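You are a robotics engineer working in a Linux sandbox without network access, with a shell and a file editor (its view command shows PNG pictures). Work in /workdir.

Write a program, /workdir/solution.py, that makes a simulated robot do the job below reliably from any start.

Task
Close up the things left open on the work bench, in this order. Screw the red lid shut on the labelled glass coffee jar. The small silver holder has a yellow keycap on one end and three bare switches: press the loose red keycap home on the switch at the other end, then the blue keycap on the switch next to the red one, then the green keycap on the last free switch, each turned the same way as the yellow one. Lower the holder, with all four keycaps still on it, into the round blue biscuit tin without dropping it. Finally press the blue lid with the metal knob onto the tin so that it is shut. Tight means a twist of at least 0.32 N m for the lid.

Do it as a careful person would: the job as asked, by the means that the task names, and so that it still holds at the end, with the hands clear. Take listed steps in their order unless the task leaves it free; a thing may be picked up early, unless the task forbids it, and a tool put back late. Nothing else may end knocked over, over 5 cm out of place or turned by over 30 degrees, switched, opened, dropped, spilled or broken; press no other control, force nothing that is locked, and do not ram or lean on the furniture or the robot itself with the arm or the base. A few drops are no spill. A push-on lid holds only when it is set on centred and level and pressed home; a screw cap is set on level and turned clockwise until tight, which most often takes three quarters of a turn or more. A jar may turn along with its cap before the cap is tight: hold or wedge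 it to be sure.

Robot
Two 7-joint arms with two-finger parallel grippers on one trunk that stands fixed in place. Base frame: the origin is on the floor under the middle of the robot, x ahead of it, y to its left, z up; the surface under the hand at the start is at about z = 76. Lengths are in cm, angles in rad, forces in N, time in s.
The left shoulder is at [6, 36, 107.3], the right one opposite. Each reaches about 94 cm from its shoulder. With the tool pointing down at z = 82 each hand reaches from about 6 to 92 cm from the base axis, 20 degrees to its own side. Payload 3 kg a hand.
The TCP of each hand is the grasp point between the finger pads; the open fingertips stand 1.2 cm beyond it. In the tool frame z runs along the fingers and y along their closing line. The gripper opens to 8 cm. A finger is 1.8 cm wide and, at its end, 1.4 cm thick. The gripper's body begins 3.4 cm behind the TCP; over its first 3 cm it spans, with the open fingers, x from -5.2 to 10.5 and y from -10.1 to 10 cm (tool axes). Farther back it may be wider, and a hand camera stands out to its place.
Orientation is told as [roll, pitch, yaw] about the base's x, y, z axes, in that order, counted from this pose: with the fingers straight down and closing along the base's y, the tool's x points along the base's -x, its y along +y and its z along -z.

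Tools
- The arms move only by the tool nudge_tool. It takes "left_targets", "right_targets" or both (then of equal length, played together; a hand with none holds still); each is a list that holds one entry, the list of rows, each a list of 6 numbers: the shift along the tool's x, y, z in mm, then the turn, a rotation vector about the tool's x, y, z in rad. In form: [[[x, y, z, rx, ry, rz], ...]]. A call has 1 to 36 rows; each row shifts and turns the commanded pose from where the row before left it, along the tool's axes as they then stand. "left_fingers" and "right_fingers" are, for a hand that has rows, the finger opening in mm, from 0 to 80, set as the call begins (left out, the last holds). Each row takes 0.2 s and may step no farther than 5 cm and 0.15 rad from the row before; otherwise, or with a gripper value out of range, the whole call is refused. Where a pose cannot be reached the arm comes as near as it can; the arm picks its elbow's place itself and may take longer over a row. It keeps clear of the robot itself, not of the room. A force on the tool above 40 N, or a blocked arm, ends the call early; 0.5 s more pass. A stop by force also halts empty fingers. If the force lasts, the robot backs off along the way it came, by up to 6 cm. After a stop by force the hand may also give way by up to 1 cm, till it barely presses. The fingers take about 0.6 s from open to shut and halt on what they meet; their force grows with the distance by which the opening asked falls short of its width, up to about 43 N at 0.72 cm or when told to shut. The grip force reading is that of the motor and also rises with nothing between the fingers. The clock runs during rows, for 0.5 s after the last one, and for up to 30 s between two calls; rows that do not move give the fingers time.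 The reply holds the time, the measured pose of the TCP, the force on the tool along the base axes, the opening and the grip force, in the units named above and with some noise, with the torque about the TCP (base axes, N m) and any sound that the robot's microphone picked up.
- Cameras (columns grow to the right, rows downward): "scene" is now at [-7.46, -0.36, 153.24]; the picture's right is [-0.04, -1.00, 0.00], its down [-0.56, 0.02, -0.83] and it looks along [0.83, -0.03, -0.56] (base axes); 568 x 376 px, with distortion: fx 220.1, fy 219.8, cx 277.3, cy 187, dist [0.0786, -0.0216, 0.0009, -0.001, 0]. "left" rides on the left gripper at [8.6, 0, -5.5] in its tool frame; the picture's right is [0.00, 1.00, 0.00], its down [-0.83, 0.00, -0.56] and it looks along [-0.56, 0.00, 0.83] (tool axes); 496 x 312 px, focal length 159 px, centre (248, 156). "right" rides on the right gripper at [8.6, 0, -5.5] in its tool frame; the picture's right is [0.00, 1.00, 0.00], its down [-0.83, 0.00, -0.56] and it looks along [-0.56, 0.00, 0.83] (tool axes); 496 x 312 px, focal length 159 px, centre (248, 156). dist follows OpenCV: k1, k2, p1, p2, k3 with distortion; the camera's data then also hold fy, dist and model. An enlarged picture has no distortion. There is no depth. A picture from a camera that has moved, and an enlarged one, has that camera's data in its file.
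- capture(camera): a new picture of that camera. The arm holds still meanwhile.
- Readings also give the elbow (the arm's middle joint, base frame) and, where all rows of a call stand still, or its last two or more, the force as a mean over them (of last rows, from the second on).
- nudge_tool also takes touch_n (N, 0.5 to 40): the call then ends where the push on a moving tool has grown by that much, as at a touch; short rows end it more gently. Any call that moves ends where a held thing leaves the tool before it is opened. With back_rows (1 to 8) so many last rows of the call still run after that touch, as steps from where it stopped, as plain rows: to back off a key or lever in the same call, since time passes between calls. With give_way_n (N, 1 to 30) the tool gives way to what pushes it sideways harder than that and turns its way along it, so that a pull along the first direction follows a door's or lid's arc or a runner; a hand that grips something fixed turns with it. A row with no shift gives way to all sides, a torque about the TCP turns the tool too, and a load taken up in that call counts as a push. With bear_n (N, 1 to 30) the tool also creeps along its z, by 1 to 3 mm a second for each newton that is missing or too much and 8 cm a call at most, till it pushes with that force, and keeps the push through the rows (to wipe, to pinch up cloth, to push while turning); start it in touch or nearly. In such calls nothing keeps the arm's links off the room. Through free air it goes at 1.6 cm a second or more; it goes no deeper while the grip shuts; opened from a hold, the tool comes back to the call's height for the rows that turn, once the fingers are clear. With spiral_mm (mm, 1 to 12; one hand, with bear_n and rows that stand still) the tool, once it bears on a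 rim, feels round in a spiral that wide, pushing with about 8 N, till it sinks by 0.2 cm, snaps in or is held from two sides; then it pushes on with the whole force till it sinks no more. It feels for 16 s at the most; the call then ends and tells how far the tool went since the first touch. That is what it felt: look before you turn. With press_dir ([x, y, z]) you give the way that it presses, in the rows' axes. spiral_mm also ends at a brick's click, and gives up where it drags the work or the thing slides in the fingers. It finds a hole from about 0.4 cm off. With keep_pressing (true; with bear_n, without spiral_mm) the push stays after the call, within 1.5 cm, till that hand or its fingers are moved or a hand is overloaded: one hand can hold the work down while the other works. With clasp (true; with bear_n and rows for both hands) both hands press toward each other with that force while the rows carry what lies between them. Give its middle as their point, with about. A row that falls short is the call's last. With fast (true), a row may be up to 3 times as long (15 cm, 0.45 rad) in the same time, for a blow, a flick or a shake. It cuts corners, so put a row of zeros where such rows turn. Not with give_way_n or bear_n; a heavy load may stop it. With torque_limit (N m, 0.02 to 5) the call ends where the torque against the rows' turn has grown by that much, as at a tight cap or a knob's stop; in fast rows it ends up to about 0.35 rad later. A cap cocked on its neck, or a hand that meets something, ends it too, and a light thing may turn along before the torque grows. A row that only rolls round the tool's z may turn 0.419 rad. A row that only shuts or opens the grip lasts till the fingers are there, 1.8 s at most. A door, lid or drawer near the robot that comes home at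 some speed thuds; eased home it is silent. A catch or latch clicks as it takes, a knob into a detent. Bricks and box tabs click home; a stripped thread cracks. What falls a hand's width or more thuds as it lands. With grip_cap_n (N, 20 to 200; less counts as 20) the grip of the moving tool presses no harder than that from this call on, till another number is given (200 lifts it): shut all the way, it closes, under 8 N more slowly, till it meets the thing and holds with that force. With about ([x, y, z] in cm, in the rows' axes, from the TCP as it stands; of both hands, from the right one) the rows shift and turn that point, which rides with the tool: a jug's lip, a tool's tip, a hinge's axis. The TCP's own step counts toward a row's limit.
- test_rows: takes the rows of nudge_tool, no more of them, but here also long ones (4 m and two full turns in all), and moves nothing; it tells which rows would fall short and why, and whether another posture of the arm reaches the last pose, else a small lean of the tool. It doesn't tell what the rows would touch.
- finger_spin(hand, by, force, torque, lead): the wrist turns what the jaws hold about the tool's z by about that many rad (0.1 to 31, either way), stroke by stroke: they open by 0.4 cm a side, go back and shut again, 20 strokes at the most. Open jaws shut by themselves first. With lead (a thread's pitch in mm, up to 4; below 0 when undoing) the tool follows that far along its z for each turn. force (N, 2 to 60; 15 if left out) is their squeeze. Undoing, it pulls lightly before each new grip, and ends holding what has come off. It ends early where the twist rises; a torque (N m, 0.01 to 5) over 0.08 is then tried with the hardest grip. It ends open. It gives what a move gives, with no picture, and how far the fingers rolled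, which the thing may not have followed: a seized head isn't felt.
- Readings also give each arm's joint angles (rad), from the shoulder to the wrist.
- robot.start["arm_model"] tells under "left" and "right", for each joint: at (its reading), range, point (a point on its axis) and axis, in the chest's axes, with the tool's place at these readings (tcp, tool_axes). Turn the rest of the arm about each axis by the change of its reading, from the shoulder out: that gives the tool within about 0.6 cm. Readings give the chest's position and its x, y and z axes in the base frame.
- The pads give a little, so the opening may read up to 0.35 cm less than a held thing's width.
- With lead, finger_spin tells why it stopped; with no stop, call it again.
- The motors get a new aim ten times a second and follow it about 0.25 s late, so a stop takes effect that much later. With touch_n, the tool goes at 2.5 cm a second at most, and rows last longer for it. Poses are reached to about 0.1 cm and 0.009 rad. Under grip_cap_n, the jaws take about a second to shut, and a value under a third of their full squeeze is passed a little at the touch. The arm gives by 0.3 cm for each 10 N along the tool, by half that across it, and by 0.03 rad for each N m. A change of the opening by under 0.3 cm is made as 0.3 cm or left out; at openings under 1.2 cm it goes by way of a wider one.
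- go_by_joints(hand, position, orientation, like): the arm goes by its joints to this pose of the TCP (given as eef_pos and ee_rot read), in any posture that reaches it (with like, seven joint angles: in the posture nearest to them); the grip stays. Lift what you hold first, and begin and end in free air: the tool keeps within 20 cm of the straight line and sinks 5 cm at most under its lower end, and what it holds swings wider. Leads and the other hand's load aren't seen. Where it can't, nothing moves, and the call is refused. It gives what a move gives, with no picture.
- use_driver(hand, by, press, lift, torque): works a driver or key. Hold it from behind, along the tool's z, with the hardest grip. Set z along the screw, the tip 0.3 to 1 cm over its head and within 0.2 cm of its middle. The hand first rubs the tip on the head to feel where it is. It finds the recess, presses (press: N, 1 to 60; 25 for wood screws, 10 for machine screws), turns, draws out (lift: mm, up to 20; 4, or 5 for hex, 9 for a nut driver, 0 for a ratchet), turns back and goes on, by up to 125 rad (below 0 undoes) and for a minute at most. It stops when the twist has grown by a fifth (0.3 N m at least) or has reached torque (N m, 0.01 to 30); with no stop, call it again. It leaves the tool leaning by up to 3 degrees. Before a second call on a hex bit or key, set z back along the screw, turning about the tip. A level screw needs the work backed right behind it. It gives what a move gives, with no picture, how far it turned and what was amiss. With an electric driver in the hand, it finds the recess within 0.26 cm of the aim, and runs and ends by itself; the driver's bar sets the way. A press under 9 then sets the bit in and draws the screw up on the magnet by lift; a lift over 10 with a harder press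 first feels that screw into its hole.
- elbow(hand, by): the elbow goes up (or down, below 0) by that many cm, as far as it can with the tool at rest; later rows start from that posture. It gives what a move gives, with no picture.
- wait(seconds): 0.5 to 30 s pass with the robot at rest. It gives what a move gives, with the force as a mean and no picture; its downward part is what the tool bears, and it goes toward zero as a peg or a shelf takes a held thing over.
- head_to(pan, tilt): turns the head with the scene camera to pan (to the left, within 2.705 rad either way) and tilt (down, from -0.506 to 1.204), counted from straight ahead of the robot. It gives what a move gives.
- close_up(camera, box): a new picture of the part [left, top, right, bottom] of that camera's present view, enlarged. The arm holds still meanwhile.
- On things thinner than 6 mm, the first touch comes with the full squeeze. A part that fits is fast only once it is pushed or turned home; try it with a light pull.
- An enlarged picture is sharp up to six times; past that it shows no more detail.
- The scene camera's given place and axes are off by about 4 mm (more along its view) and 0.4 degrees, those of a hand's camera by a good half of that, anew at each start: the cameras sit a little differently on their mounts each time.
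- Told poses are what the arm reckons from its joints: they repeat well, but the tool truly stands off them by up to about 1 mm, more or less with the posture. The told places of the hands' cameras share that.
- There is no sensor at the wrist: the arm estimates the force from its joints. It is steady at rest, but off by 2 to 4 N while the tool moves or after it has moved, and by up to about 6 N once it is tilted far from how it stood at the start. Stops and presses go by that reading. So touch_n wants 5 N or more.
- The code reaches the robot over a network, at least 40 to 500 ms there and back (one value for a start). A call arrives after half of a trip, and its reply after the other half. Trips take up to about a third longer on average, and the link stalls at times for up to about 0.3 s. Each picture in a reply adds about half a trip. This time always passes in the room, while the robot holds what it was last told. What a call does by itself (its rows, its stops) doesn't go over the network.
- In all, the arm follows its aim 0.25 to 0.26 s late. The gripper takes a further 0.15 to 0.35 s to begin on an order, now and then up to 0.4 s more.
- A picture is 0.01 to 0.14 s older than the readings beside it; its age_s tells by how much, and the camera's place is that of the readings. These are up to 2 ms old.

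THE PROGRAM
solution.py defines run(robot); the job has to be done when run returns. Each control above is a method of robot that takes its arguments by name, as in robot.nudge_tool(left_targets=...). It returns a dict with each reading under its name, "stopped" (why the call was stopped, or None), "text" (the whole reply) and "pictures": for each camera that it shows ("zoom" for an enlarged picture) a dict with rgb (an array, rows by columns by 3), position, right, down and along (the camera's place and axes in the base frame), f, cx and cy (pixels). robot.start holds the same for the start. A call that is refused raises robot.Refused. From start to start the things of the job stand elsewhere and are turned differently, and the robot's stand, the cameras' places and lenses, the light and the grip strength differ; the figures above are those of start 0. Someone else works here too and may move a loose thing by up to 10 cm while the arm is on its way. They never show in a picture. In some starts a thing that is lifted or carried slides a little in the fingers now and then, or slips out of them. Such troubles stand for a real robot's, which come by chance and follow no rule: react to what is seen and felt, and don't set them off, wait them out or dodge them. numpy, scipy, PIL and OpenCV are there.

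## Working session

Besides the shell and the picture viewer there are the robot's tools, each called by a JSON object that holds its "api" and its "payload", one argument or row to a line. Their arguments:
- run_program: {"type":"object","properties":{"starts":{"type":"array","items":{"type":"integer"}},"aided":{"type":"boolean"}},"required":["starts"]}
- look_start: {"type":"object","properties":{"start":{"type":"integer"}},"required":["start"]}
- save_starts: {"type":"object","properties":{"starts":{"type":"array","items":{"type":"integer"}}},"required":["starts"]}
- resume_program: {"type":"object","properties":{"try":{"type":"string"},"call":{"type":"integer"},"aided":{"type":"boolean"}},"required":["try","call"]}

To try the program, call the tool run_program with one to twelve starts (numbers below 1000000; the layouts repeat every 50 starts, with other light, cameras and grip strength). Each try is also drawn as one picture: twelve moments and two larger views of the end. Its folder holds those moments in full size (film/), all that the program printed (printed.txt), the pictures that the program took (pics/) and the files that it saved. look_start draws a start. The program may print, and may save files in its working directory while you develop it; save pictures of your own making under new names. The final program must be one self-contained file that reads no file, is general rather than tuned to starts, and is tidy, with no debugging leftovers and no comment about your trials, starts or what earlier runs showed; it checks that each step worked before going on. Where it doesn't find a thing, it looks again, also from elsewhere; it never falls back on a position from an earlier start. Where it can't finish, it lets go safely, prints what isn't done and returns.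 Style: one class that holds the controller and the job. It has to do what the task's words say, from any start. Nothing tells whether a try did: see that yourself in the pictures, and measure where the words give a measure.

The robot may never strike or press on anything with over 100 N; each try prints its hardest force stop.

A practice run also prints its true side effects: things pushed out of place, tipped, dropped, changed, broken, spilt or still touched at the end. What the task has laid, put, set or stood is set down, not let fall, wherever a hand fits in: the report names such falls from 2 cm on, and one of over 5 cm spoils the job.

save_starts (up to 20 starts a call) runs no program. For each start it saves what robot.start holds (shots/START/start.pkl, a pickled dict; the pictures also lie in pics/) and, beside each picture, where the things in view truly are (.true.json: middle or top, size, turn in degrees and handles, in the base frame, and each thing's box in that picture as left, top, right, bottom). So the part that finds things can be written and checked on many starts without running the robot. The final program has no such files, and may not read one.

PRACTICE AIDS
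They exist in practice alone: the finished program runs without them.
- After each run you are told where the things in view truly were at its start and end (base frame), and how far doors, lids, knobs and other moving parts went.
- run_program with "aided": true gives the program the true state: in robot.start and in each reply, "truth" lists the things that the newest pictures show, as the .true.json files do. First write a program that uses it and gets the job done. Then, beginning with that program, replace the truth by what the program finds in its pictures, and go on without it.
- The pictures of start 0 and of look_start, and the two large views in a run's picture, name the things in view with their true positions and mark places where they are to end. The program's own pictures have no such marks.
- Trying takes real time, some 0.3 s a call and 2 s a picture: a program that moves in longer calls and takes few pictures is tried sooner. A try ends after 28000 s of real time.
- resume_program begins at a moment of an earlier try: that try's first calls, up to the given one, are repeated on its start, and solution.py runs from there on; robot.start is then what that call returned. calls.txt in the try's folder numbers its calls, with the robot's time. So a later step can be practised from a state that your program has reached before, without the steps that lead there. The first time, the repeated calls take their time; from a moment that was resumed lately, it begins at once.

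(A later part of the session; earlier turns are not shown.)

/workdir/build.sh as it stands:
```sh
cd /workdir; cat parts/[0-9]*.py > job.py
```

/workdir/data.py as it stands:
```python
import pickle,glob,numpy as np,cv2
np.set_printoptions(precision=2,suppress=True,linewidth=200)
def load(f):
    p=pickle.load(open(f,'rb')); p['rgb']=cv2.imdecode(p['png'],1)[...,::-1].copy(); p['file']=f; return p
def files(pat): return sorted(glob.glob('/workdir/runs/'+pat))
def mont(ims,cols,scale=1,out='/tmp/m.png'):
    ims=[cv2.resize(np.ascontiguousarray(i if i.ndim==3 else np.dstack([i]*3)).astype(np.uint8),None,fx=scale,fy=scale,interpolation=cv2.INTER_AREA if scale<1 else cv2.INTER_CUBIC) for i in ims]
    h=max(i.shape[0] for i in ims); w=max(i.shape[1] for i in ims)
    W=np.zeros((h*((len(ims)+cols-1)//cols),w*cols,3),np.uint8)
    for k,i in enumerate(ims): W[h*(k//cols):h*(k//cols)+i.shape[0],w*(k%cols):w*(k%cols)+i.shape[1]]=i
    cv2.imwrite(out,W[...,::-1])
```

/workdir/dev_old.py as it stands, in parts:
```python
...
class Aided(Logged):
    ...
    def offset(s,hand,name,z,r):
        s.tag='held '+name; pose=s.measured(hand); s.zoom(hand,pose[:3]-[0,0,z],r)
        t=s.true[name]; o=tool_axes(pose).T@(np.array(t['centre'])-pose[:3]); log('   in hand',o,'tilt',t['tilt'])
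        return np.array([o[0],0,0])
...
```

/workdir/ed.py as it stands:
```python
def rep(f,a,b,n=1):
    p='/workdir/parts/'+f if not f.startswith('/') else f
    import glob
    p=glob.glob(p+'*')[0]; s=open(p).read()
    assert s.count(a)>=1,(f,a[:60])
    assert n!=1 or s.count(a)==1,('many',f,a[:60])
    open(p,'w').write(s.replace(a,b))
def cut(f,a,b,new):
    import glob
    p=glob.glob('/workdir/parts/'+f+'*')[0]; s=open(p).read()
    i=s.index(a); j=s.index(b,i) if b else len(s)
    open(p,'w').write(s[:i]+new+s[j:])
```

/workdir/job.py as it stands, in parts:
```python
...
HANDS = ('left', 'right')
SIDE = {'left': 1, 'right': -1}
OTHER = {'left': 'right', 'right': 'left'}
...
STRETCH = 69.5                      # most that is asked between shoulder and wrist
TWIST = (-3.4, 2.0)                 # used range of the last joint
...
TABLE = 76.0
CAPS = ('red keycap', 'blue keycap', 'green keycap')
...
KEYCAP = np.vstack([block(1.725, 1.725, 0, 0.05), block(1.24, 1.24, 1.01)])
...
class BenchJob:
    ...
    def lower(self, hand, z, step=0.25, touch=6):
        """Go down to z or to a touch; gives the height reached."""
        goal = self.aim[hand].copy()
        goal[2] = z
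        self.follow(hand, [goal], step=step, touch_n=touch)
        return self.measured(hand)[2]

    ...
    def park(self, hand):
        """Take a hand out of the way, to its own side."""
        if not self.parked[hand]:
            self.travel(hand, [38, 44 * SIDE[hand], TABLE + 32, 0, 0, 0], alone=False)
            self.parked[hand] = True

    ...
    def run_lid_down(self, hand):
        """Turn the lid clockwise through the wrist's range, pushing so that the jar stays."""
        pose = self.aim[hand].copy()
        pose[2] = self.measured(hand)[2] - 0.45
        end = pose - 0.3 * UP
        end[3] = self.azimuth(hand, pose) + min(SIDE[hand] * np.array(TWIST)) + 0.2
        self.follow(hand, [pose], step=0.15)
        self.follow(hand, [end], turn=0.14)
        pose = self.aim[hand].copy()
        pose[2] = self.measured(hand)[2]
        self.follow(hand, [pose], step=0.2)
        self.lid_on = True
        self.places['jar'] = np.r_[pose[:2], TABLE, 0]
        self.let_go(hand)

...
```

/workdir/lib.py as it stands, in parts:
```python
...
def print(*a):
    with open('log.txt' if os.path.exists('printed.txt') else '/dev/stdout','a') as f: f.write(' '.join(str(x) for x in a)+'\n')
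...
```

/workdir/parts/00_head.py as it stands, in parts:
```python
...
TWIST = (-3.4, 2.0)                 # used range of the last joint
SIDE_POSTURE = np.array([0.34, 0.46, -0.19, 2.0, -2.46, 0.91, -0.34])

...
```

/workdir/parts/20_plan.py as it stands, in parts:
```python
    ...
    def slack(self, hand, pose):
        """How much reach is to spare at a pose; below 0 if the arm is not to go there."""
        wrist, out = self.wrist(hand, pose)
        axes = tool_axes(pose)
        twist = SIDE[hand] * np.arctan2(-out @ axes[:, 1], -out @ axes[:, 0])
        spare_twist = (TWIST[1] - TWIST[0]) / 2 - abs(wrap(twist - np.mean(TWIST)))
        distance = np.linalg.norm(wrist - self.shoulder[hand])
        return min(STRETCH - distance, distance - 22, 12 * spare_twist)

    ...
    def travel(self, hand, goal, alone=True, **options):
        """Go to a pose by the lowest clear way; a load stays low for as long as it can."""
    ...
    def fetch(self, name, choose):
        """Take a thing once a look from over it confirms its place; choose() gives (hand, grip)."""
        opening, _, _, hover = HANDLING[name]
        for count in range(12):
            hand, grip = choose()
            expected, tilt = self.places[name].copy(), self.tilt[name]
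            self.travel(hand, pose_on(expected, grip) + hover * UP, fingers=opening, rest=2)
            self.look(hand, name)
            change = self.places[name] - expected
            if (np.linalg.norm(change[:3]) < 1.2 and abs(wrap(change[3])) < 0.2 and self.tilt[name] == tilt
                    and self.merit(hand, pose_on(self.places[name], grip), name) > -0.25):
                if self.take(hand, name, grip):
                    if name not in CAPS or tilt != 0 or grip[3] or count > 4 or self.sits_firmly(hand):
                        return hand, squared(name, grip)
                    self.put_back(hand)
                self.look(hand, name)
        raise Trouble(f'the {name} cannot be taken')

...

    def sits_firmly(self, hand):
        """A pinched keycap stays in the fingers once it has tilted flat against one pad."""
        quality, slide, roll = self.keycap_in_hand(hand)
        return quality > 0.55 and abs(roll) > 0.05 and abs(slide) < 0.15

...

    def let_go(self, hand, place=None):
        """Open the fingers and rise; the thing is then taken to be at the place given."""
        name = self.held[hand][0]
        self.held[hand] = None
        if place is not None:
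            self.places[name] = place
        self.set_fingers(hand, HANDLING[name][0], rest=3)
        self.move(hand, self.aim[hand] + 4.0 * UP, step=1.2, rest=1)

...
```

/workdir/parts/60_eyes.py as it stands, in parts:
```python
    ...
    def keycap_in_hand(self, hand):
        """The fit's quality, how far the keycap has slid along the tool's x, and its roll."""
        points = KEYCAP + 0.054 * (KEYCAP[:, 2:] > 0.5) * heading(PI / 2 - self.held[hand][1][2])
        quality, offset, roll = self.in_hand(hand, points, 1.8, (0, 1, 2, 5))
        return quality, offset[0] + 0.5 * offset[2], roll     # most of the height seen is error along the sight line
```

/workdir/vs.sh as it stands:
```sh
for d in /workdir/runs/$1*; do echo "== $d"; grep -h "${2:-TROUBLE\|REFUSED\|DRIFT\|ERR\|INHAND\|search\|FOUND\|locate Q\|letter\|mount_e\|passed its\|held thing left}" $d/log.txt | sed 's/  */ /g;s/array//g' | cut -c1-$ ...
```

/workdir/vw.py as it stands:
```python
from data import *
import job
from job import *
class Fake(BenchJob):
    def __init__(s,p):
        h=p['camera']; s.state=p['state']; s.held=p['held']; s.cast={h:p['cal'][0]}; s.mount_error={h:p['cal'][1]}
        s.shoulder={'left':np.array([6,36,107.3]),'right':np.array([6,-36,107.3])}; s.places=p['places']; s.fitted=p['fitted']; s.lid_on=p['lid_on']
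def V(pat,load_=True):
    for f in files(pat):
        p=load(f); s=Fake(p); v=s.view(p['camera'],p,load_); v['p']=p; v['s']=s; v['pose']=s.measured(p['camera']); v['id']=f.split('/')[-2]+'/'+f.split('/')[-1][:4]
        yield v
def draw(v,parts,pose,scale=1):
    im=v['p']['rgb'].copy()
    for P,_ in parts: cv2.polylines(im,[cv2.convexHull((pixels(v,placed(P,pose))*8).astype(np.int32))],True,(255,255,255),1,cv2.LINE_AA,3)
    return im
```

```bash
cd /workdir && for s in 18 8; do echo == $s; grep -v "overview\|capture\|search\|low_views" runs/036_start$s/log.txt | sed 's/  */ /g;s/array//g' | cut -c1-300 | grep -B14 -A3 -m1 TROUBLE; done; sh vs.sh 036 'TROUBLE\|REFUSED\|DRIFT\|passed its' 200 8
```

```text
== 18
 INHAND red lid q 0.93 [-0. 0.04 -0.19] roll 0.000 ('true', ([-0.07, 0.11, 0.64]), 0)
 69 194.9 r travel<put_lid_on<close_jar [40.37 29.4 95.25 4.19 -0. -0. ] F [-2.0, -0.2, -0.1] Tz 0.19 g 6.46 26.7 ([40.4, 29.3, 94.6], 1) 
 70 196.0 r settle<put_lid_on<close_jar [40.39 29.37 95.24 4.19 -0. -0. ] F [-2.1, 0.1, 0.1] Tz 0.15 g 6.46 26.9 ([40.4, 29.3, 94.6], 1) 
 71 197.5 r settle<put_lid_on<close_jar [40.33 29.33 95.18 4.19 -0. 0. ] F [-0.8, 0.6, -1.1] Tz 0.15 g 6.46 26.8 ([40.3, 29.3, 94.5], 0) 
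 72 198.6 r settle<put_lid_on<close_jar [40.33 29.33 95.18 4.19 -0. 0. ] F [-0.9, 0.6, -1.0] Tz 0.16 g 6.46 27.0 ([40.3, 29.3, 94.5], 0) 
 73 200.8 r lower<put_lid_on<close_jar [40.33 29.38 94.23 4.18 0. 0. ] F [-2.1, 1.5, 0.7] Tz 0.03 g 6.46 27.0 ([40.3, 29.3, 93.6], 0) ['stopped in row 6 (right hand): the force on the tool changed by as much as was asked; the commanded pose now l']
 74 204.9 r coax_lid<put_lid_on<close_jar [40.32 29.42 94.11 4.13 0. 0. ] F [-2.0, 0.0, -1.0] Tz 0.29 g 6.46 26.4 ([40.3, 29.3, 93.4], 1) 
 75 207.7 r lower<coax_lid<put_lid_on [40.33 29.43 92.33 4.14 0. 0. ] F [-2.6, 0.0, 1.3] Tz 0.17 g 6.46 27.4 ([40.3, 29.3, 91.7], 1) ['stopped in row 9 (right hand): the force on the tool changed by as much as was asked; the commanded pose now l']
 76 209.2 r run_lid_down<close_jar<_run_code [40.37 29.43 92.34 4.14 0.01 0. ] F [-2.5, -0.2, 8.4] Tz 0.15 g 6.46 27.2 ([40.3, 29.3, 91.7], 1) 
 77 217.9 r run_lid_down<close_jar<_run_code [40.36 29.52 92.04 -0.72 0.01 0.01] F [1.1, 3.1, 6.5] Tz 0.16 g 6.46 26.9 ([40.4, 29.5, 91.4], 0) 
 78 219.4 r run_lid_down<close_jar<_run_code [40.37 29.5 92.04 -0.72 0.01 0.01] F [1.6, 4.0, 0.9] Tz 0.12 g 6.46 26.3 ([40.4, 29.5, 91.4], 0) 
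 79 221.3 r set_fingers<let_go<run_lid_down [40.37 29.38 92. -0.72 0. 0. ] F [-0.7, -0.1, 0.7] Tz 0.07 g 7.94 0.0 
 80 225.0 r let_go<run_lid_down<close_jar [40.32 29.37 96.01 -0.72 0. 0. ] F [0.0, 0.2, -3.5] Tz 0.03 g 7.94 0.1 
 81 227.8 r travel<park<travel [ 40.35 29.44 103.11 -0.72 0. 0. ] F [-0.5, 0.5, -0.5] Tz 0.02 g 7.94 0.1 ['right hand out of reach, approached as far as the arm can: row 2 (row 2: the arm would meet the other arm; sho']
TROUBLE the right hand did not get where it was sent
PRINT trouble: the right hand did not get where it was sent
 82 229.4 r set_fingers<recover<_run_code [ 40.33 29.44 103.08 -0.72 0. 0. ] F [-0.7, 0.7, -0.5] Tz -0.01 g 7.94 0.1 
 83 231.0 r recover<_run_code<_run_module_as_main [ 40.33 29.43 103.08 -0.72 0. 0. ] F [-2.2, 1.5, -1.8] Tz 0.04 g 7.94 0.1 
== 8
 61 156.7 r lower<take<fetch [43.89 18.91 77.98 1.31 -0. -0. ] F [0.2, -2.3, 0.5] Tz -0.02 g 8.0 0.0 
 62 157.5 r settle<take<fetch [43.89 18.91 78.01 1.31 -0. -0. ] F [0.3, -2.3, 0.6] Tz 0.0 g 8.0 0.1 
 63 158.4 r settle<take<fetch [43.9 19.04 78.05 1.31 0. 0. ] F [0.1, -3.0, 0.6] Tz 0.01 g 8.0 0.0 
 64 159.2 r settle<take<fetch [43.89 19.03 78.02 1.31 0. 0. ] F [0.2, -3.0, 0.6] Tz 0.02 g 8.0 0.0 
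 65 161.1 r set_fingers<take<fetch [43.94 19.01 77.99 1.31 0.01 -0. ] F [-1.4, -1.1, 1.3] Tz -0.1 g 6.5 32.3 
 66 162.3 r raise_elbow<travel<look_into_jar [43.87 19.01 78.02 1.31 0.01 0. ] F [0.8, -0.8, 2.4] Tz 0.05 g 6.5 31.7 ([43.9, 19.1, 77.3], 0) ['right hand out of reach, approached as far as the arm can: row 1']
 67 169.7 r travel<look_into_jar<put_lid_on [38.93 23.19 97.88 4.45 -0. 0. ] F [1.0, -1.7, 0.3] Tz 0.04 g 6.5 31.9 ([38.9, 23.1, 97.2], 1) 
 68 close_up right jar
 locate Q 0.64 [40.73 29.77 76. 0. 0. 0. ]
 ERR right jar [-0.07 -0.03] yaw 0.000 tilt 0 seen 0.0 76.0 [76.0, 92.3]
 69 close_up right heldred lid
 INHAND red lid q 0.94 [-0.03 -0.08 -0.07] roll 0.000 ('true', ([-0.12, -0.05, 0.68]), 1)
 70 171.9 r raise_elbow<travel<put_lid_on [38.9 23.23 97.83 4.44 -0. 0. ] F [-0.6, -0.6, -1.2] Tz -0.01 g 6.5 32.4 ([38.9, 23.2, 97.1], 1) ['right hand out of reach, approached as far as the arm can: row 1']
 71 173.3 r travel<put_lid_on<close_jar [40.72 29.37 97.75 4.2 0.01 0. ] F [-1.5, -5.8, 1.2] Tz -0.09 g 6.5 31.3 ([40.7, 29.3, 97.1], 0) ['right hand out of reach, approached as far as the arm can: row 4 (row 4: the arm would meet the other arm; sho']
TROUBLE the right hand did not get where it was sent
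PRINT trouble: the right hand did not get where it was sent
 72 181.2 r travel<set_down<recover [43.84 18.89 89.08 1.3 0.01 0. ] F [-0.3, -0.7, 1.2] Tz -0.12 g 6.5 31.6 ([43.9, 18.9, 88.4], 1) 
 73 183.2 r travel<set_down<recover [43.78 18.84 78.72 1.3 0.01 0. ] F [-0.3, -1.3, 1.1] Tz 0.1 g 6.5 32.3 ([43.8, 18.9, 78.0], 1) 
== /workdir/runs/036_start1
DRIFT holder [72.2, -13.7, 78.1] -45.0 -> [72.6, -13.6, 77.4] -47.0 tilt 0
== /workdir/runs/036_start17
== /workdir/runs/036_start18
TROUBLE the right hand did not get where it was sent
== /workdir/runs/036_start2
== /workdir/runs/036_start21
== /workdir/runs/036_start23
281 509.5 l set_fingers<let_go<put_back [61.08 19.94 77.24 -3.14 0. 0. ] F [-1.1, -0.4, 0.9] Tz 0.02 g 1.97 0.1 ['stopped in row 1 (left hand): the force on the tool passed its limit at 40 N (the read
319 557.2 l set_fingers<pinch_keycap<take [61.08 19.81 77.23 -3.13 0. 0. ] F [-0.1, -1.0, 2.1] Tz -0.03 g 1.68 4.6 ['stopped in row 1 (left hand): the force on the tool passed its limit at 40 N (the r
== /workdir/runs/036_start25
== /workdir/runs/036_start4
== /workdir/runs/036_start5
TROUBLE the blue keycap lies awkwardly
== /workdir/runs/036_start6
== /workdir/runs/036_start7
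== /workdir/runs/036_start8
TROUBLE the right hand did not get where it was sent
```

View /workdir/runs/036_start18/film.png

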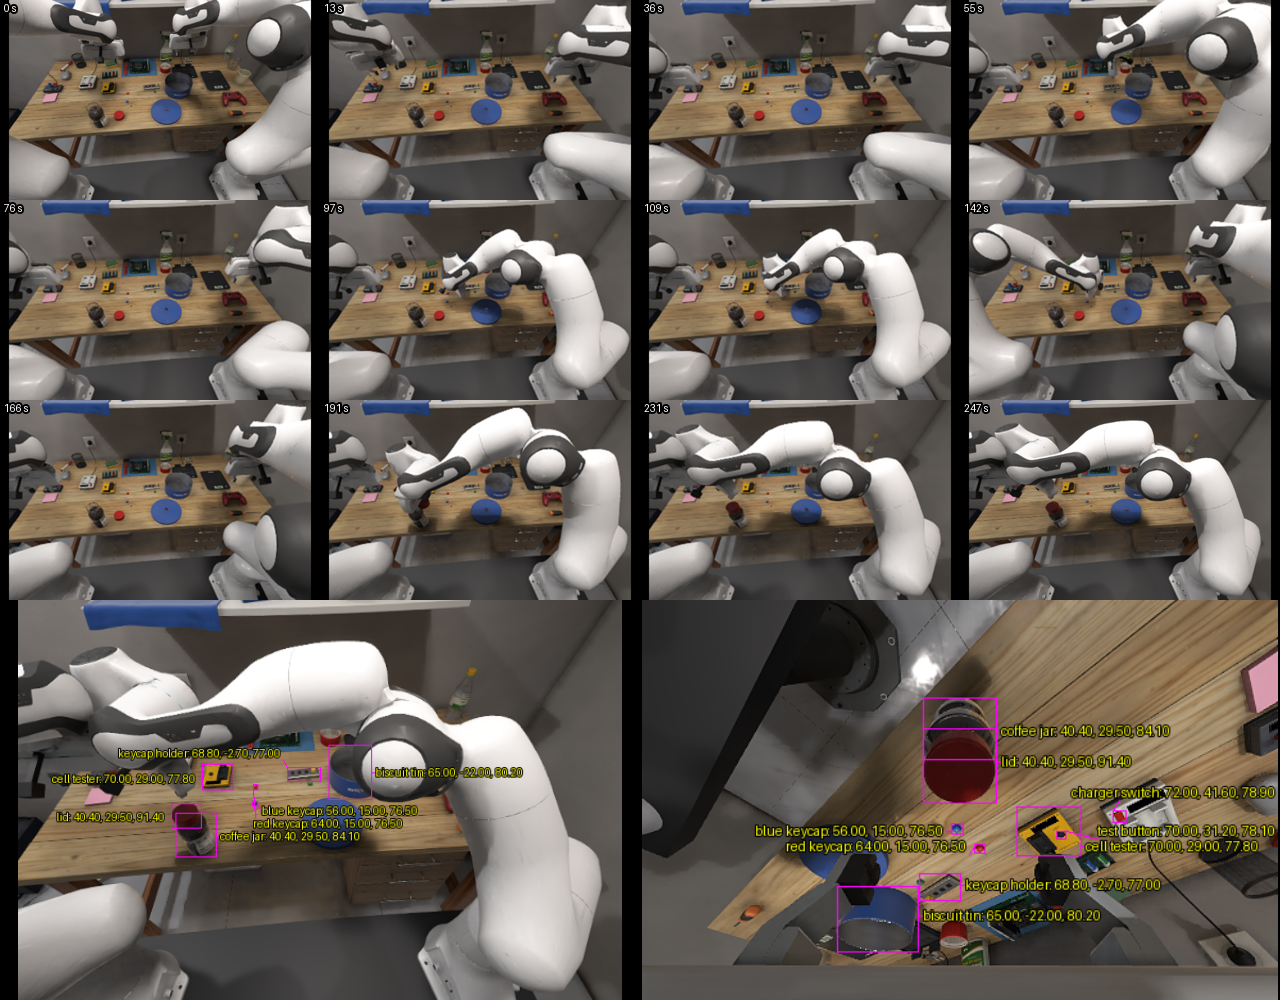

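```bash
cd /workdir && grep -v "overview\|capture\|search\|low_views\|raise_elbow\|settle<\|blob\|locate\|read_letter" runs/036_start5/log.txt | sed 's/  */ /g;s/array//g' | cut -c1-210 | grep -B42 -A3 -m1 TROUBLE; echo; grep -v "overview\|capture\|search\|low_views\|raise_elbow\|blob\|locate\|read_letter" runs/036_start23/log.txt | sed 's/  */ /g;s/array//g' | cut -c1-210 | grep -B7 -A2 "passed its"
```

```text
 ERR left blue keycap [ 0.14 -0.04] yaw 0.009 tilt 0 seen 0.0 76.0 [76.0, 76.9]
147 close_up left jar
 ERR left jar [ 0.14 -0.06] yaw 0.000 tilt 0 seen 0.0 76.0 [76.0, 92.3]
149 326.6 l lower<take<fetch [55.9 31.95 91.98 0.01 0. -0. ] F [-0.6, -1.0, -0.2] Tz -0.05 g 7.99 0.0 
152 330.5 l set_fingers<take<fetch [55.98 31.96 92.14 -0. -0.01 0. ] F [-1.1, 0.0, -0.6] Tz -0.16 g 6.41 35.6 
155 335.4 l set_fingers<let_go<set_down [52.98 31.98 92.15 -0. 0. 0. ] F [-1.9, -0.4, 0.0] Tz -0.21 g 7.99 0.1 
157 close_up left jar
 ERR left jar [ 0.14 -0.1 ] yaw 0.000 tilt 0 seen 0.0 76.0 [76.0, 92.3]
158 340.1 l travel<fetch<fit_keycap [56.12 19.93 81.7 -0.34 0. 0. ] F [-1.4, -0.3, 0.1] Tz 0.04 g 2.84 0.0 
159 close_up left blue keycap
 ERR left blue keycap [ 0.12 -0.07] yaw 0.002 tilt 0 seen 0.0 76.0 [76.0, 76.9]
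160 341.2 l take<fetch<fit_keycap [56.11 19.94 81.71 -0.35 0. 0. ] F [-1.1, -0.5, 0.3] Tz 0.1 g 2.84 0.0 
161 343.9 l lower<take<fetch [56.16 19.91 77.46 -0.35 0. 0. ] F [-1.3, 0.6, 0.5] Tz 0.02 g 2.84 0.1 
165 348.0 l set_fingers<pinch_keycap<take [56.12 20.01 77.58 -0.35 0. 0. ] F [-1.6, 0.3, 0.6] Tz -0.2 g 1.94 0.0 
166 350.1 l pinch_keycap<take<fetch [56.12 19.9 77.24 -0.35 -0. 0. ] F [-4.0, 0.2, 9.5] Tz -0.1 g 1.94 0.5 
167 351.1 l pinch_keycap<take<fetch [56.12 19.89 77.25 -0.35 -0. 0. ] F [-2.1, 0.7, 2.8] Tz -0.1 g 1.94 0.1 
168 352.6 l set_fingers<pinch_keycap<take [56.11 19.87 77.24 -0.35 -0. 0. ] F [-1.7, 0.2, 2.9] Tz -0.12 g 1.66 7.8 
169 354.3 l pinch_keycap<take<fetch [56.08 19.95 77.65 -0.35 0. 0. ] F [-1.8, -0.4, -0.5] Tz -0.23 g 1.66 8.3 
170 close_up left heldblue keycap
 INHAND blue keycap q 1.00 [-0.03 0.02 0.03] roll 0.157 ('true', ([ 0.23, -0.11, 0.55]), 10)
171 362.3 l travel<hover_over_switch<put_on_switch [65.26 9.71 80.76 -3.26 -0. -0. ] F [-1.1, -0.1, -0.1] Tz -0.26 g 1.66 7.2 ([65.6, 9.8, 80.2], 10) 
172 close_up left holder
 ERR left holder [ 0.18 -0.09] yaw -0.006 tilt 0 seen 0.0 76.0 [76.0, 77.9]
173 close_up left heldblue keycap
 INHAND blue keycap q 0.94 [-0.03 0.03 0.19] roll 0.162 ('true', ([ 0.49, -0.06, 0.56]), 10)
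174 364.2 l put_on_switch<fit_keycap<_run_code [65.55 9.72 79.74 -3.25 -0. -0. ] F [-0.8, 0.0, 0.4] Tz -0.08 g 1.66 8.1 ([65.8, 9.8, 79.2], 10) 
180 370.6 l put_on_switch<fit_keycap<_run_code [65.53 9.66 79.06 -3.25 -0.01 0. ] F [0.5, -0.4, 3.4] Tz -0.09 g 1.66 7.4 ([65.8, 9.7, 78.5], 10) 
181 372.2 l set_fingers<put_on_switch<fit_keycap [65.54 9.68 78.97 -3.25 -0.01 0. ] F [0.5, -0.2, 1.5] Tz -0.05 g 2.56 0.0 
182 373.3 l put_on_switch<fit_keycap<_run_code [65.55 9.67 81.02 -3.25 -0.01 0. ] F [0.8, -0.3, 0.9] Tz -0.22 g 2.56 0.0 
183 375.4 l put_on_switch<fit_keycap<_run_code [65.55 9.68 81.01 -3.25 -0.01 0. ] F [0.8, -0.2, 0.8] Tz -0.23 g 0.0 28.5 
184 377.4 l put_on_switch<fit_keycap<_run_code [65.53 9.65 80.13 -3.25 -0.01 0. ] F [0.3, -0.6, 3.1] Tz -0.09 g 0.0 27.4 
185 379.5 l press<put_on_switch<fit_keycap [65.62 9.61 80.1 -3.25 -0. 0. ] F [0.1, -0.9, 9.5] Tz -0.06 g 0.0 27.8 
186 381.1 l press<put_on_switch<fit_keycap [65.66 9.59 80.06 -3.25 0. 0. ] F [-0.2, -0.5, 15.4] Tz -0.06 g 0.0 28.0 
187 382.8 l press<put_on_switch<fit_keycap [65.73 9.53 80.03 -3.25 0. 0. ] F [0.4, -0.1, 20.7] Tz -0.06 g 0.0 28.4 
188 384.5 l press<put_on_switch<fit_keycap [65.51 9.68 80.12 -3.25 -0.01 0. ] F [0.1, -0.2, 3.5] Tz -0.23 g 0.0 27.5 
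189 385.7 l put_on_switch<fit_keycap<_run_code [65.58 9.66 82.67 -3.25 -0.01 0. ] F [-0.4, -0.1, 1.1] Tz -0.24 g 0.0 27.7 
191 388.6 l travel<inspect<fit_keycap [65.56 9.61 83.1 -3.25 -0.01 0. ] F [0.0, -0.5, 0.1] Tz -0.28 g 2.81 0.0 
192 close_up left blue keycap
 ERR left blue keycap [ 0.05 -0.04] yaw -0.004 tilt 0 seen 0.0 77.92 [77.9, 78.9]
193 391.0 l travel<fetch<fit_keycap [65.96 9.67 83.33 -3.25 -0.01 0. ] F [-0.5, -0.7, 0.8] Tz -0.07 g 2.81 0.1 
194 close_up left blue keycap
 ERR left blue keycap [ 0.11 -0.04] yaw -0.006 tilt 0 seen None 77.92 [77.9, 78.9]
TROUBLE the blue keycap lies awkwardly
PRINT trouble: the blue keycap lies awkwardly
195 394.8 l set_fingers<recover<_run_code [65.96 9.67 83.34 -3.25 -0.01 0. ] F [-0.4, -0.8, 0.6] Tz -0.07 g 4.0 0.1 
196 397.0 l recover<_run_code<_run_module_as_main [66.06 9.66 98.09 -3.25 -0.01 0. ] F [-1.4, 0.0, 0.6] Tz -0.24 g 4.0 0.1 

275 502.7 l pinch_keycap<take<fetch [61.04 19.93 77.22 -3.14 0. 0. ] F [-5.0, 0.9, 9.3] Tz 0.09 g 1.97 0.1 
276 503.7 l pinch_keycap<take<fetch [61.04 19.93 77.22 -3.14 0. 0. ] F [-2.4, 0.0, 3.3] Tz 0.09 g 1.97 0.0 
277 505.3 l set_fingers<pinch_keycap<take [61.04 19.93 77.22 -3.14 0. 0. ] F [-2.1, 0.0, 3.0] Tz 0.08 g 1.68 6.2 
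278 506.9 l pinch_keycap<take<fetch [61.04 19.96 77.62 -3.14 0. 0. ] F [-1.9, -0.8, 0.2] Tz -0.08 g 1.68 6.1 
279 close_up left heldblue keycap
 INHAND blue keycap q 1.00 [-0.08 0.04 0.11] roll -0.030 ('true', ([0. , 0.03, 0.72]), 2)
280 508.5 l lower<put_back<fetch [61.08 19.93 77.23 -3.14 0. 0. ] F [-1.9, 0.0, 2.4] Tz 0.05 g 1.68 5.6 ([61.0, 20.0, 76.5], 2) 
281 509.5 l set_fingers<let_go<put_back [61.08 19.94 77.24 -3.14 0. 0. ] F [-1.1, -0.4, 0.9] Tz 0.02 g 1.97 0.1 ['stopped in row 1 (left hand): the force on the tool passed its limit at 40 N (the readings are f
282 511.1 l let_go<put_back<fetch [61.05 19.92 81.2 -3.14 0. 0. ] F [1.1, -1.9, 0.1] Tz -0.03 g 1.97 0.0 
283 close_up left blue keycap
--
313 close_up left blue keycap
 ERR left blue keycap [ 0.08 -0.05] yaw -0.004 tilt 0 seen 0.0 76.0 [76.0, 76.9]
314 549.0 l take<fetch<fit_keycap [61.04 19.84 81.64 -3.13 0. 0. ] F [1.1, -0.6, -2.2] Tz -0.21 g 2.76 0.1 
315 551.6 l lower<take<fetch [61.09 19.84 77.47 -3.13 0. 0. ] F [0.8, -2.1, 1.1] Tz 0.18 g 2.76 0.1 
316 553.0 l set_fingers<pinch_keycap<take [61.08 19.84 77.48 -3.13 0. 0. ] F [0.7, -2.0, 1.1] Tz 0.17 g 1.97 0.0 
317 555.0 l pinch_keycap<take<fetch [61.08 19.85 77.22 -3.13 0. 0. ] F [-2.6, -0.3, 11.3] Tz 0.13 g 1.97 0.1 
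318 556.0 l pinch_keycap<take<fetch [61.08 19.85 77.22 -3.13 0. 0. ] F [-0.1, -1.1, 4.9] Tz 0.11 g 1.97 0.1 
319 557.2 l set_fingers<pinch_keycap<take [61.08 19.81 77.23 -3.13 0. 0. ] F [-0.1, -1.0, 2.1] Tz -0.03 g 1.68 4.6 ['stopped in row 1 (left hand): the force on the tool passed its limit at 40 N (the readings ar
320 558.8 l pinch_keycap<take<fetch [61.07 19.85 77.73 -3.13 0. 0. ] F [0.3, -0.2, 0.1] Tz -0.14 g 1.68 4.3 
321 close_up left heldblue keycap
```

```bash
cd /workdir && grep -h mount_error runs/036_start5/log.txt; cat > /tmp/a.py <<'EOF'
import sys; sys.path.insert(0,'/workdir')
from vw import *
ims=[]
for n in (159,170,172,173,192,194):
    for v in V('036_start5/p%03d*'%n,False):
        t=v['p']['truth'].get('blue keycap'); print(n,v['pose'],t['centre'],t['yaw'],t['tilt'],t['foot_top_z'],v['p']['truth']['holder']['centre'] if 'holder' in v['p']['truth'] else '')
        ims.append(draw(v,[(KEYCAP,'')],np.r_[t['centre'][:2],t['centre'][2]-.5,np.radians(t['yaw']),0,0]))
mont(ims,3,.8)
EOF
python3 /tmp/a.py
```

```text
      mount_error [ 0.02 -0.29  0.21  0.04  0.07 -0.03]
      mount_error [ 0.01  0.07 -0.13  0.03 -0.06  0.04]
      mount_error [-0.02 -0.04  0.08 -0.01  0.01 -0.  ]
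      mount_error [ 0.01  0.01  0.03  0.01 -0.   -0.  ]
159 [56.12 19.93 81.7  -0.34  0.    0.  ] [56.0, 20.0, 76.5] 0.0 0 [76.0, 76.9] [64.1, 9.9, 77.0]
170 [56.08 19.95 77.65 -0.35  0.    0.  ] [55.7, 20.0, 77.1] -19.0 10 [76.5, 77.8] [64.1, 9.9, 77.0]
172 [65.26  9.71 80.76 -3.26 -0.   -0.  ] [65.6, 9.8, 80.2] 174.0 10 [79.5, 80.8] [64.1, 9.9, 77.0]
173 [65.26  9.71 80.76 -3.26 -0.   -0.  ] [65.6, 9.8, 80.2] 174.0 10 [79.5, 80.8] [64.1, 9.9, 77.0]
192 [65.56  9.61 83.1  -3.25 -0.01  0.  ] [65.9, 9.7, 78.4] 174.0 0 [77.9, 78.9] [64.1, 9.9, 77.0]
194 [65.96  9.67 83.33 -3.25 -0.01  0.  ] [65.9, 9.7, 78.4] 174.0 0 [77.9, 78.9] [64.1, 9.9, 77.0]
```

View /tmp/m.png

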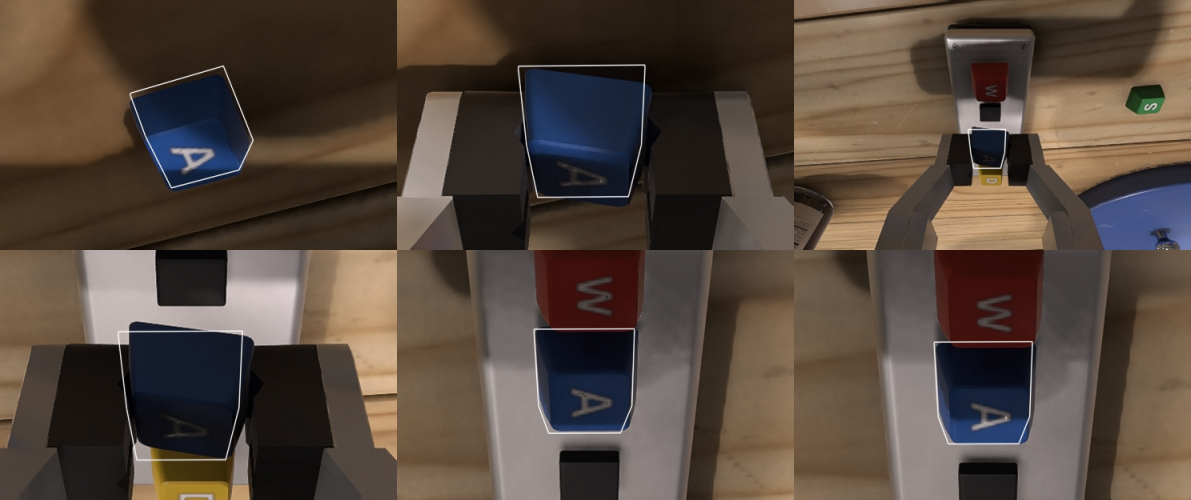

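```bash
cd /workdir && grep -A4 "^19[24] close_up" runs/036_start5/log.txt | grep "locate\|letter"; cat > /tmp/a.py <<'EOF'
import re,glob,numpy as np
np.set_printoptions(precision=3,suppress=True)
R=[]
for f in sorted(glob.glob('/workdir/runs/03[3-6]*/log.txt')):
    for l in open(f):
        if 'INHAND' in l and 'keycap' in l and 'true' in l:
            x=[float(a) for a in re.findall(r'-?\d+\.?\d*',l.split('keycap')[1])]
            if len(x)==9: R.append(x)
R=np.array(R); R=R[R[:,0]>.55]; print(len(R))
q,x,y,z,roll,tx,ty,tz,tilt=R.T
print('true x sd',tx.std(),np.percentile(abs(tx),[50,80,95,100]))
for nm,e in (('cur',x+.5*z),('x',x),('1.28',x+1.28*z),('1.28r',x+1.28*(z+.86*abs(roll)))): print(nm,(e-tx).mean().round(3),(e-tx).std().round(3))
A=np.c_[x,z,abs(roll),np.ones(len(x))]; c=np.linalg.lstsq(A,tx,rcond=None)[0]; print(c,(A@c-tx).std())
A=np.c_[abs(roll),np.ones(len(x))]; c=np.linalg.lstsq(A,tz,rcond=None)[0]; print('tz',c,(A@c-tz).std())
print(R[abs(tx)>.18])
EOF
python3 /tmp/a.py
```

```text
      locate Q 0.66 [65.95  9.66 77.92  3.03  0.    0.  ]
      read_letter [0.95 0.47 0.24 0.39]
      locate Q 0.67 [65.76  9.68 77.92  3.02  0.    0.  ]
      read_letter [0.6  0.41 0.2  0.19]
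      locate Q 0.42 [66.15  9.74 77.92  3.02  0.    0.  ]
194
true x sd 0.11561620112413507 [0.05  0.134 0.243 0.49 ]
cur -0.042 0.098
x -0.056 0.111
1.28 -0.02 0.169
1.28r 0.098 0.144
[ 0.67   0.338  0.549 -0.03 ] 0.07700513893717642
tz [-0.829  0.757] 0.14397800290744017
[[ 0.74   0.    -0.18   0.09   0.137  0.24  -0.04   0.62   8.   ]
 [ 0.86  -0.24   0.16  -0.02   0.033 -0.32   0.08   0.76   1.   ]
 [ 0.97   0.24  -0.03  -0.02  -0.161  0.29   0.02   0.66  10.   ]
 [ 0.92  -0.37   0.11  -0.01   0.234 -0.24  -0.     0.56  14.   ]
 [ 1.     0.26  -0.01  -0.01   0.007  0.26  -0.02   0.67   0.   ]
 [ 1.     0.46  -0.01  -0.25   0.242  0.36  -0.13   0.51  14.   ]
 [ 0.97  -0.48  -0.06   0.05  -0.122 -0.41   0.     0.66   8.   ]
 [ 0.72  -0.24   0.23   0.05  -0.152 -0.25   0.1    0.7    8.   ]
 [ 0.94  -0.23  -0.05  -0.18   0.155 -0.26  -0.11   0.55   9.   ]
 [ 0.97  -0.05  -0.06   0.09  -0.115  0.19  -0.05   0.63   7.   ]
 [ 1.     0.24  -0.04  -0.13   0.116  0.22  -0.13   0.66   7.   ]
 [ 0.77  -0.4    0.13   0.15  -0.131 -0.23   0.1    0.66   8.   ]
 [ 0.94  -0.22   0.09  -0.05   0.172 -0.23   0.02   0.61  10.   ]
 [ 0.97  -0.27  -0.02   0.05   0.102 -0.21   0.01   0.67   6.   ]
 [ 1.    -0.4   -0.02  -0.01   0.057 -0.34  -0.03   0.62   3.   ]
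 [ 1.    -0.41  -0.04   0.11   0.098 -0.26  -0.1    0.66   6.   ]
 [ 1.    -0.03   0.02   0.03   0.157  0.23  -0.11   0.55  10.   ]
 [ 0.94  -0.03   0.03   0.19   0.162  0.49  -0.06   0.56  10.   ]]
```

```bash
cd /workdir && cat > /tmp/e.py <<'EOF'
import sys; sys.path.insert(0,'/workdir')
from ed import *
rep('00',"SIDE_POSTURE =","PARKING = {hand: np.array([33, 56 * SIDE[hand], 108, 0, 0, 0]) for hand in HANDS}\nSIDE_POSTURE =")
rep('10',"self.travel(hand, [38, 44 * SIDE[hand], TABLE + 32, 0, 0, 0], alone=False)","self.travel(hand, PARKING[hand], alone=False)")
rep('20',"        return min(STRETCH - distance, distance - 22, 12 * spare_twist)","        apart = np.linalg.norm((pose - PARKING[OTHER[hand]])[:2])\n        return min(STRETCH - distance, distance - 22, 12 * spare_twist, apart - 30)")
rep('20',"""            if (np.linalg.norm(change[:3]) < 1.2""","""            if (np.linalg.norm(change[:3]) < 1.2""")
rep('20',"if name not in CAPS or tilt != 0 or grip[3] or count > 4 or self.sits_firmly(hand):","if name not in CAPS or tilt != 0 or grip[3] or count > 4 or self.sits_well(hand, grip):")
cut('20',"    def sits_firmly","    def let_go",'''    def sits_well(self, hand, grip):
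        """A keycap shifts when it is pinched askew, and stays put once it lies flat against one pad."""
        if abs(np.sin(2 * grip[2])) > 0.1:
            return False
        quality, slide, roll = self.keycap_in_hand(hand)
        return quality > 0.55 and abs(roll) > 0.05 and abs(slide) < 0.15

    def put_back(self, hand):
        _, grip, place = self.held[hand]
        self.lower(hand, self.aim[hand][2] - 0.4, step=0.15)
        self.let_go(hand, np.r_[place[:3], self.aim[hand][3] - grip[2]])

''')
rep('30',"min(SIDE[hand] * np.array(TWIST)) + 0.2","min(SIDE[hand] * np.array(TWIST)) + 0.65")
rep('60',"return quality, offset[0] + 0.5 * offset[2], roll     # most of the height seen is error along the sight line",
"return quality, offset[0] + 0.5 * offset[2], roll     # most of the height seen is error along the sight line")
EOF
python3 /tmp/e.py && sh build.sh && python3 -c "import dev"; grep -v "overview\|capture\|search\|low_views\|raise_elbow\|settle<\|blob\|pinch_key\|close_up" runs/036_start5/log.txt | sed 's/  */ /g;s/array//g' | cut -c1-170 | sed -n '/^196/,/^33[0-9]/p' | head -100
```

```text
196 397.0 l recover<_run_code<_run_module_as_main [66.06 9.66 98.09 -3.25 -0.01 0. ] F [-1.4, 0.0, 0.6] Tz -0.24 g 4.0 0.1 
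209 427.1 l travel<park<travel [ 38.18 44.09 108.23 -0.01 0.01 0. ] F [-0.5, -1.0, 0.1] Tz 0.0 g 4.0 0.0 
222 457.9 r travel<park<travel [ 38.02 -44.03 107.99 0.01 -0. 0.01] F [0.2, 1.7, 0.6] Tz -0.04 g 7.99 0.1 
224 464.0 l travel<look_into_jar<find_things [51.37 39.03 97.97 1.83 -0. 0. ] F [0.0, 0.2, -0.5] Tz 0.08 g 4.0 0.1 
 locate Q 0.66 [52.82 32.01 76. 0. 0. 0. ]
 ERR left jar [0.12 0.01] yaw 0.000 tilt 0 seen 0.0 76.0 [76.0, 92.3]
 FOUND ['jar [0.12 0.01] yaw 0.000 tilt 0', 'tin [ 0.25 -0.25] yaw 0.000 tilt 0', 'blue lid [-0.25 -0.25] yaw 0.000 tilt 0', 'holder [-0.1 0.1] yaw -0.070 tilt 0', 'blue 
226 468.3 l travel<inspect<fit_keycap [65.71 9.82 83.05 1.57 0. 0. ] F [-0.4, -0.6, 0.6] Tz -0.27 g 2.81 0.1 
 locate Q 0.75 [65.97 9.63 77.92 -0.11 0. 0. ]
 read_letter [0.27 0.44 0.93 0.51]
 ERR left blue keycap [ 0.07 -0.07] yaw -0.003 tilt 0 seen 0.0 77.92 [77.9, 78.9]
228 476.8 l travel<fetch<fit_keycap [66.01 9.65 83.34 -2.88 -0. -0.01] F [0.5, -0.6, 0.2] Tz 0.0 g 2.81 0.1 
229 478.5 l travel<fetch<fit_keycap [66. 9.64 83.36 -3.25 -0. 0. ] F [-0.4, -0.2, 0.1] Tz -0.09 g 2.81 0.0 
 locate Q 0.72 [65.81 9.67 77.92 4.61 0. 0. ]
 read_letter [0.42 0.19 0.19 0.54]
 locate Q 0.36 [66.18 9.54 77.92 3.23 0. 0. ]
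 locate Q 0.41 [66.48 9.63 77.92 2.98 0. 0. ]
 ERR left blue keycap [ 0.17 -0.06] yaw -0.070 tilt 0 seen None 77.92 [77.9, 78.9]
TROUBLE the blue keycap lies awkwardly
PRINT trouble: the blue keycap lies awkwardly
231 482.3 l set_fingers<recover<_run_code [66. 9.64 83.36 -3.25 -0. 0. ] F [-0.3, -0.3, 0.2] Tz -0.09 g 4.0 0.1 
232 484.5 l recover<_run_code<_run_module_as_main [66.02 9.59 98.11 -3.25 -0. 0. ] F [-1.7, 0.2, 0.7] Tz -0.14 g 4.0 0.0 
246 516.3 l travel<park<travel [ 38.31 44.17 108.23 -0.01 0. 0. ] F [-0.1, -0.9, 0.1] Tz -0.44 g 4.0 0.1 
260 548.8 r travel<park<travel [ 38.08 -43.97 107.97 0.01 0. -0. ] F [0.1, 1.1, -0.6] Tz 0.09 g 7.99 0.0 
262 555.0 l travel<look_into_jar<find_things [51.43 38.32 97.98 1.83 -0. 0. ] F [-0.7, -1.6, 0.6] Tz -0.19 g 4.0 0.0 
 locate Q 0.45 [52.83 32. 76. 0. 0. 0. ]
 ERR left jar [ 0.13 -0. ] yaw 0.000 tilt 0 seen 0.0 76.0 [76.0, 92.3]
 FOUND ['jar [ 0.13 -0. ] yaw 0.000 tilt 0', 'tin [ 0.25 -0.25] yaw 0.000 tilt 0', 'blue lid [-0.5 -0.25] yaw 0.000 tilt 0', 'holder [-0.1 0.1] yaw 0.105 tilt 0', 'blue k
264 559.2 l travel<inspect<fit_keycap [65.74 9.77 83.11 1.56 -0. 0. ] F [-1.2, 0.0, 0.0] Tz -0.1 g 2.81 0.1 
 locate Q 0.73 [65.96 9.61 77.92 -0.11 0. 0. ]
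 read_letter [0.26 0.46 0.95 0.51]
 ERR left blue keycap [ 0.06 -0.09] yaw -0.003 tilt 0 seen 0.0 77.92 [77.9, 78.9]
266 567.8 l travel<fetch<fit_keycap [66.03 9.57 83.37 -2.88 -0. -0. ] F [-0.6, -0.1, 0.7] Tz -0.09 g 2.81 0.2 
267 569.4 l travel<fetch<fit_keycap [66.02 9.58 83.39 -3.26 -0. -0. ] F [-0.5, -0.4, 0.6] Tz -0.05 g 2.81 0.0 
 locate Q 0.73 [65.98 9.65 77.92 3.04 0. 0. ]
 read_letter [0.93 0.46 0.19 0.42]
 ERR left blue keycap [ 0.08 -0.05] yaw 0.005 tilt 0 seen 0.0 77.92 [77.9, 78.9]
269 570.9 l take<fetch<fit_keycap [66.02 9.58 83.4 -3.26 -0. -0. ] F [-0.4, -0.5, 0.7] Tz -0.05 g 2.81 0.1 
270 573.5 l lower<take<fetch [66.03 9.62 79.24 -3.26 -0. -0. ] F [-1.3, -0.6, 1.3] Tz 0.01 g 2.81 0.0 
 INHAND blue keycap q 1.00 [-0.16 0.02 0.08] roll 0.066 ('true', ([-0.08, -0.05, 0.35]), 4)
279 586.2 l travel<hover_over_switch<put_on_switch [65.31 10.04 80.53 -3.15 -0. 0. ] F [-0.2, 0.2, 0.0] Tz -0.09 g 1.66 8.4 ([65.1, 10.1, 80.1], 5) 
 locate Q 0.78 [64.28 9.84 76. 3.04 0. 0. ]
 ERR left holder [ 0.18 -0.06] yaw -0.000 tilt 0 seen 0.0 76.0 [76.0, 77.9]
 INHAND blue keycap q 1.00 [-0.19 0.06 0.16] roll 0.072 ('true', ([-0.08, -0. , 0.43]), 5)
282 588.6 l put_on_switch<fit_keycap<_run_code [65.58 9.66 79.46 -3.25 -0. 0. ] F [-0.8, 0.9, 0.1] Tz -0.18 g 1.66 9.2 ([65.4, 9.8, 79.1], 5) 
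286 593.3 l put_on_switch<fit_keycap<_run_code [65.6 9.67 78.92 -3.24 0. 0. ] F [-1.6, 0.7, 6.3] Tz -0.08 g 1.66 8.8 ([65.4, 9.8, 78.6], 5) 
287 595.8 l set_fingers<put_on_switch<fit_keycap [65.59 9.68 79. -3.24 0. 0. ] F [0.0, 0.0, 0.2] Tz -0.12 g 2.66 0.0 
288 597.1 l put_on_switch<fit_keycap<_run_code [65.48 9.68 80.97 -3.24 0. 0. ] F [-0.6, 0.2, -0.8] Tz -0.2 g 2.66 0.1 
289 599.1 l put_on_switch<fit_keycap<_run_code [65.51 9.72 80.95 -3.24 0. 0. ] F [-0.7, 0.2, -1.0] Tz -0.26 g 0.0 24.5 
290 601.2 l put_on_switch<fit_keycap<_run_code [65.53 9.67 80.28 -3.24 0. 0. ] F [-2.4, 0.6, 3.7] Tz -0.04 g 0.0 24.6 
291 602.9 l press<put_on_switch<fit_keycap [65.56 9.66 80.15 -3.24 0. 0. ] F [-4.2, 1.3, 8.2] Tz -0.01 g 0.0 24.8 ['heard: snap']
292 603.9 l press<put_on_switch<fit_keycap [65.54 9.75 80.19 -3.24 0. 0. ] F [-1.2, -0.1, 0.5] Tz -0.14 g 0.0 24.6 
293 605.2 l put_on_switch<fit_keycap<_run_code [65.54 9.67 82.63 -3.24 0. 0. ] F [-2.2, -0.7, -0.2] Tz 0.11 g 0.0 24.4 
PRINT done: fitting the blue keycap
294 607.7 l travel<inspect<fit_keycap [63.75 -0.01 81.06 -3.93 0. -0. ] F [-1.6, -0.8, -0.2] Tz -0.07 g 2.81 0.0 
 locate Q 0.97 [64.13 -0.04 76. 0. 0. 0. ]
 read_letter [0.95 0.27 0.76 0.24]
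 ERR left green keycap [ 0.13 -0.04] yaw 0.003 tilt 0 seen 0.0 76.0 [76.0, 76.9]
296 613.8 l travel<fetch<relocate [64.04 -0.04 81.67 -1.56 0. 0. ] F [-2.0, 1.2, 0.2] Tz -0.24 g 2.81 0.0 
 locate Q 0.91 [64.12 -0.06 76. 0. 0. 0. ]
 read_letter [0.96 0.26 0.67 0.23]
 ERR left green keycap [ 0.12 -0.06] yaw 0.002 tilt 0 seen 0.0 76.0 [76.0, 76.9]
298 614.9 l take<fetch<relocate [64.05 -0.04 81.68 -1.57 0. 0. ] F [-2.1, 1.1, 0.1] Tz -0.23 g 2.81 0.0 
299 617.5 l lower<take<fetch [64.13 -0.04 77.55 -1.56 0. 0. ] F [-2.2, -0.5, 1.8] Tz -0.21 g 2.81 0.0 
 INHAND green keycap q 1.00 [-0.02 0.08 0.04] roll -0.125 ('true', ([-0.03, 0.15, 0.77]), 7)
306 627.8 l travel<set_down<relocate [64.09 0.02 77.63 -0.78 -0.01 0. ] F [-0.9, 0.5, -0.3] Tz -0.03 g 1.66 6.4 ([64.1, 0.1, 76.9], 10) 
307 629.1 l lower<set_down<relocate [64.11 -0.03 77.38 -0.78 -0.01 0. ] F [-1.3, 0.5, 3.2] Tz -0.24 g 1.66 6.1 ([64.1, 0.1, 76.6], 9) 
308 630.7 l set_fingers<let_go<set_down [64.12 -0.04 77.25 -0.79 0. 0.01] F [-0.3, -0.3, 2.5] Tz -0.17 g 2.74 0.1 
309 632.4 l let_go<set_down<relocate [64.07 -0.09 81.21 -0.79 0. 0.01] F [-0.4, 0.5, -0.3] Tz 0.05 g 2.74 0.0 
 locate Q 0.84 [64.19 -0.06 76. 0.79 0. 0. ]
 read_letter [0.95 0.25 0.63 0.22]
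 ERR left green keycap [ 0.09 -0.06] yaw 0.002 tilt 0 seen 0.0 76.0 [76.0, 76.9]
311 634.4 l travel<inspect<fit_keycap [64.19 -0.07 81.03 -0.79 0. 0.01] F [-0.3, 0.6, 0.3] Tz -0.23 g 2.74 0.1 
 locate Q 0.84 [64.21 -0.08 76. 0.79 0. 0. ]
 read_letter [0.94 0.25 0.64 0.22]
 ERR left green keycap [ 0.11 -0.08] yaw 0.007 tilt 0 seen 0.0 76.0 [76.0, 76.9]
313 638.0 l travel<fetch<fit_keycap [64.19 -0.03 81.64 -2. 0.01 0. ] F [-0.8, 0.1, 1.0] Tz -0.13 g 2.74 0.0 
 locate Q 0.98 [64.18 -0.08 76. 0.79 0. 0. ]
 read_letter [0.95 0.25 0.65 0.24]
 ERR left green keycap [ 0.08 -0.08] yaw 0.006 tilt 0 seen 0.0 76.0 [76.0, 76.9]
315 639.1 l take<fetch<fit_keycap [64.18 -0.03 81.64 -2. 0.01 0. ] F [-0.7, 0.2, 0.9] Tz -0.13 g 2.74 0.0 
316 641.8 l lower<take<fetch [64.13 -0.01 77.49 -2. 0.01 0. ] F [-0.4, 0.1, 1.3] Tz -0.05 g 2.74 0.0 
 INHAND green keycap q 0.54 [-0.26 -0.38 -0.06] roll -0.126 ('true', ([-0.28, 0.14, 0.67]), 7)
325 653.2 l lower<put_back<fetch [64.21 -0.09 77.26 -2. -0.01 0. ] F [-1.7, -0.2, 2.0] Tz -0.14 g 1.66 7.4 ([64.1, -0.3, 76.6], 7) 
326 654.7 l set_fingers<let_go<put_back [64.21 -0.09 77.26 -2. -0.01 0. ] F [-1.8, -0.2, 1.6] Tz -0.15 g 2.84 0.1 
327 656.4 l let_go<put_back<fetch [64.18 -0.04 81.19 -2. -0.01 0. ] F [-0.8, 0.1, -0.1] Tz -0.22 g 2.84 0.1 
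 locate Q 0.80 [64.19 -0.36 76. 1.15 0. 0. ]
 read_letter [0.95 0.25 0.67 0.25]
 ERR left green keycap [ 0.09 -0.06] yaw 0.000 tilt 0 seen 0.0 76.0 [76.0, 76.9]
329 658.3 l travel<fetch<fit_keycap [64.25 -0.34 81.67 -1.99 -0.01 0. ] F [-0.5, 0.7, 0.3] Tz -0.07 g 2.84 0.0 
 locate Q 0.81 [64.16 -0.37 76. 1.15 0. 0. ]
 read_letter [0.96 0.26 0.68 0.24]
 ERR left green keycap [ 0.06 -0.07] yaw -0.001 tilt 0 seen 0.0 76.0 [76.0, 76.9]
331 659.7 l take<fetch<fit_keycap [64.2 -0.3 81.65 -1.99 -0.01 0. ] F [-0.5, 0.9, 0.7] Tz -0.36 g 2.84 0.0 
```

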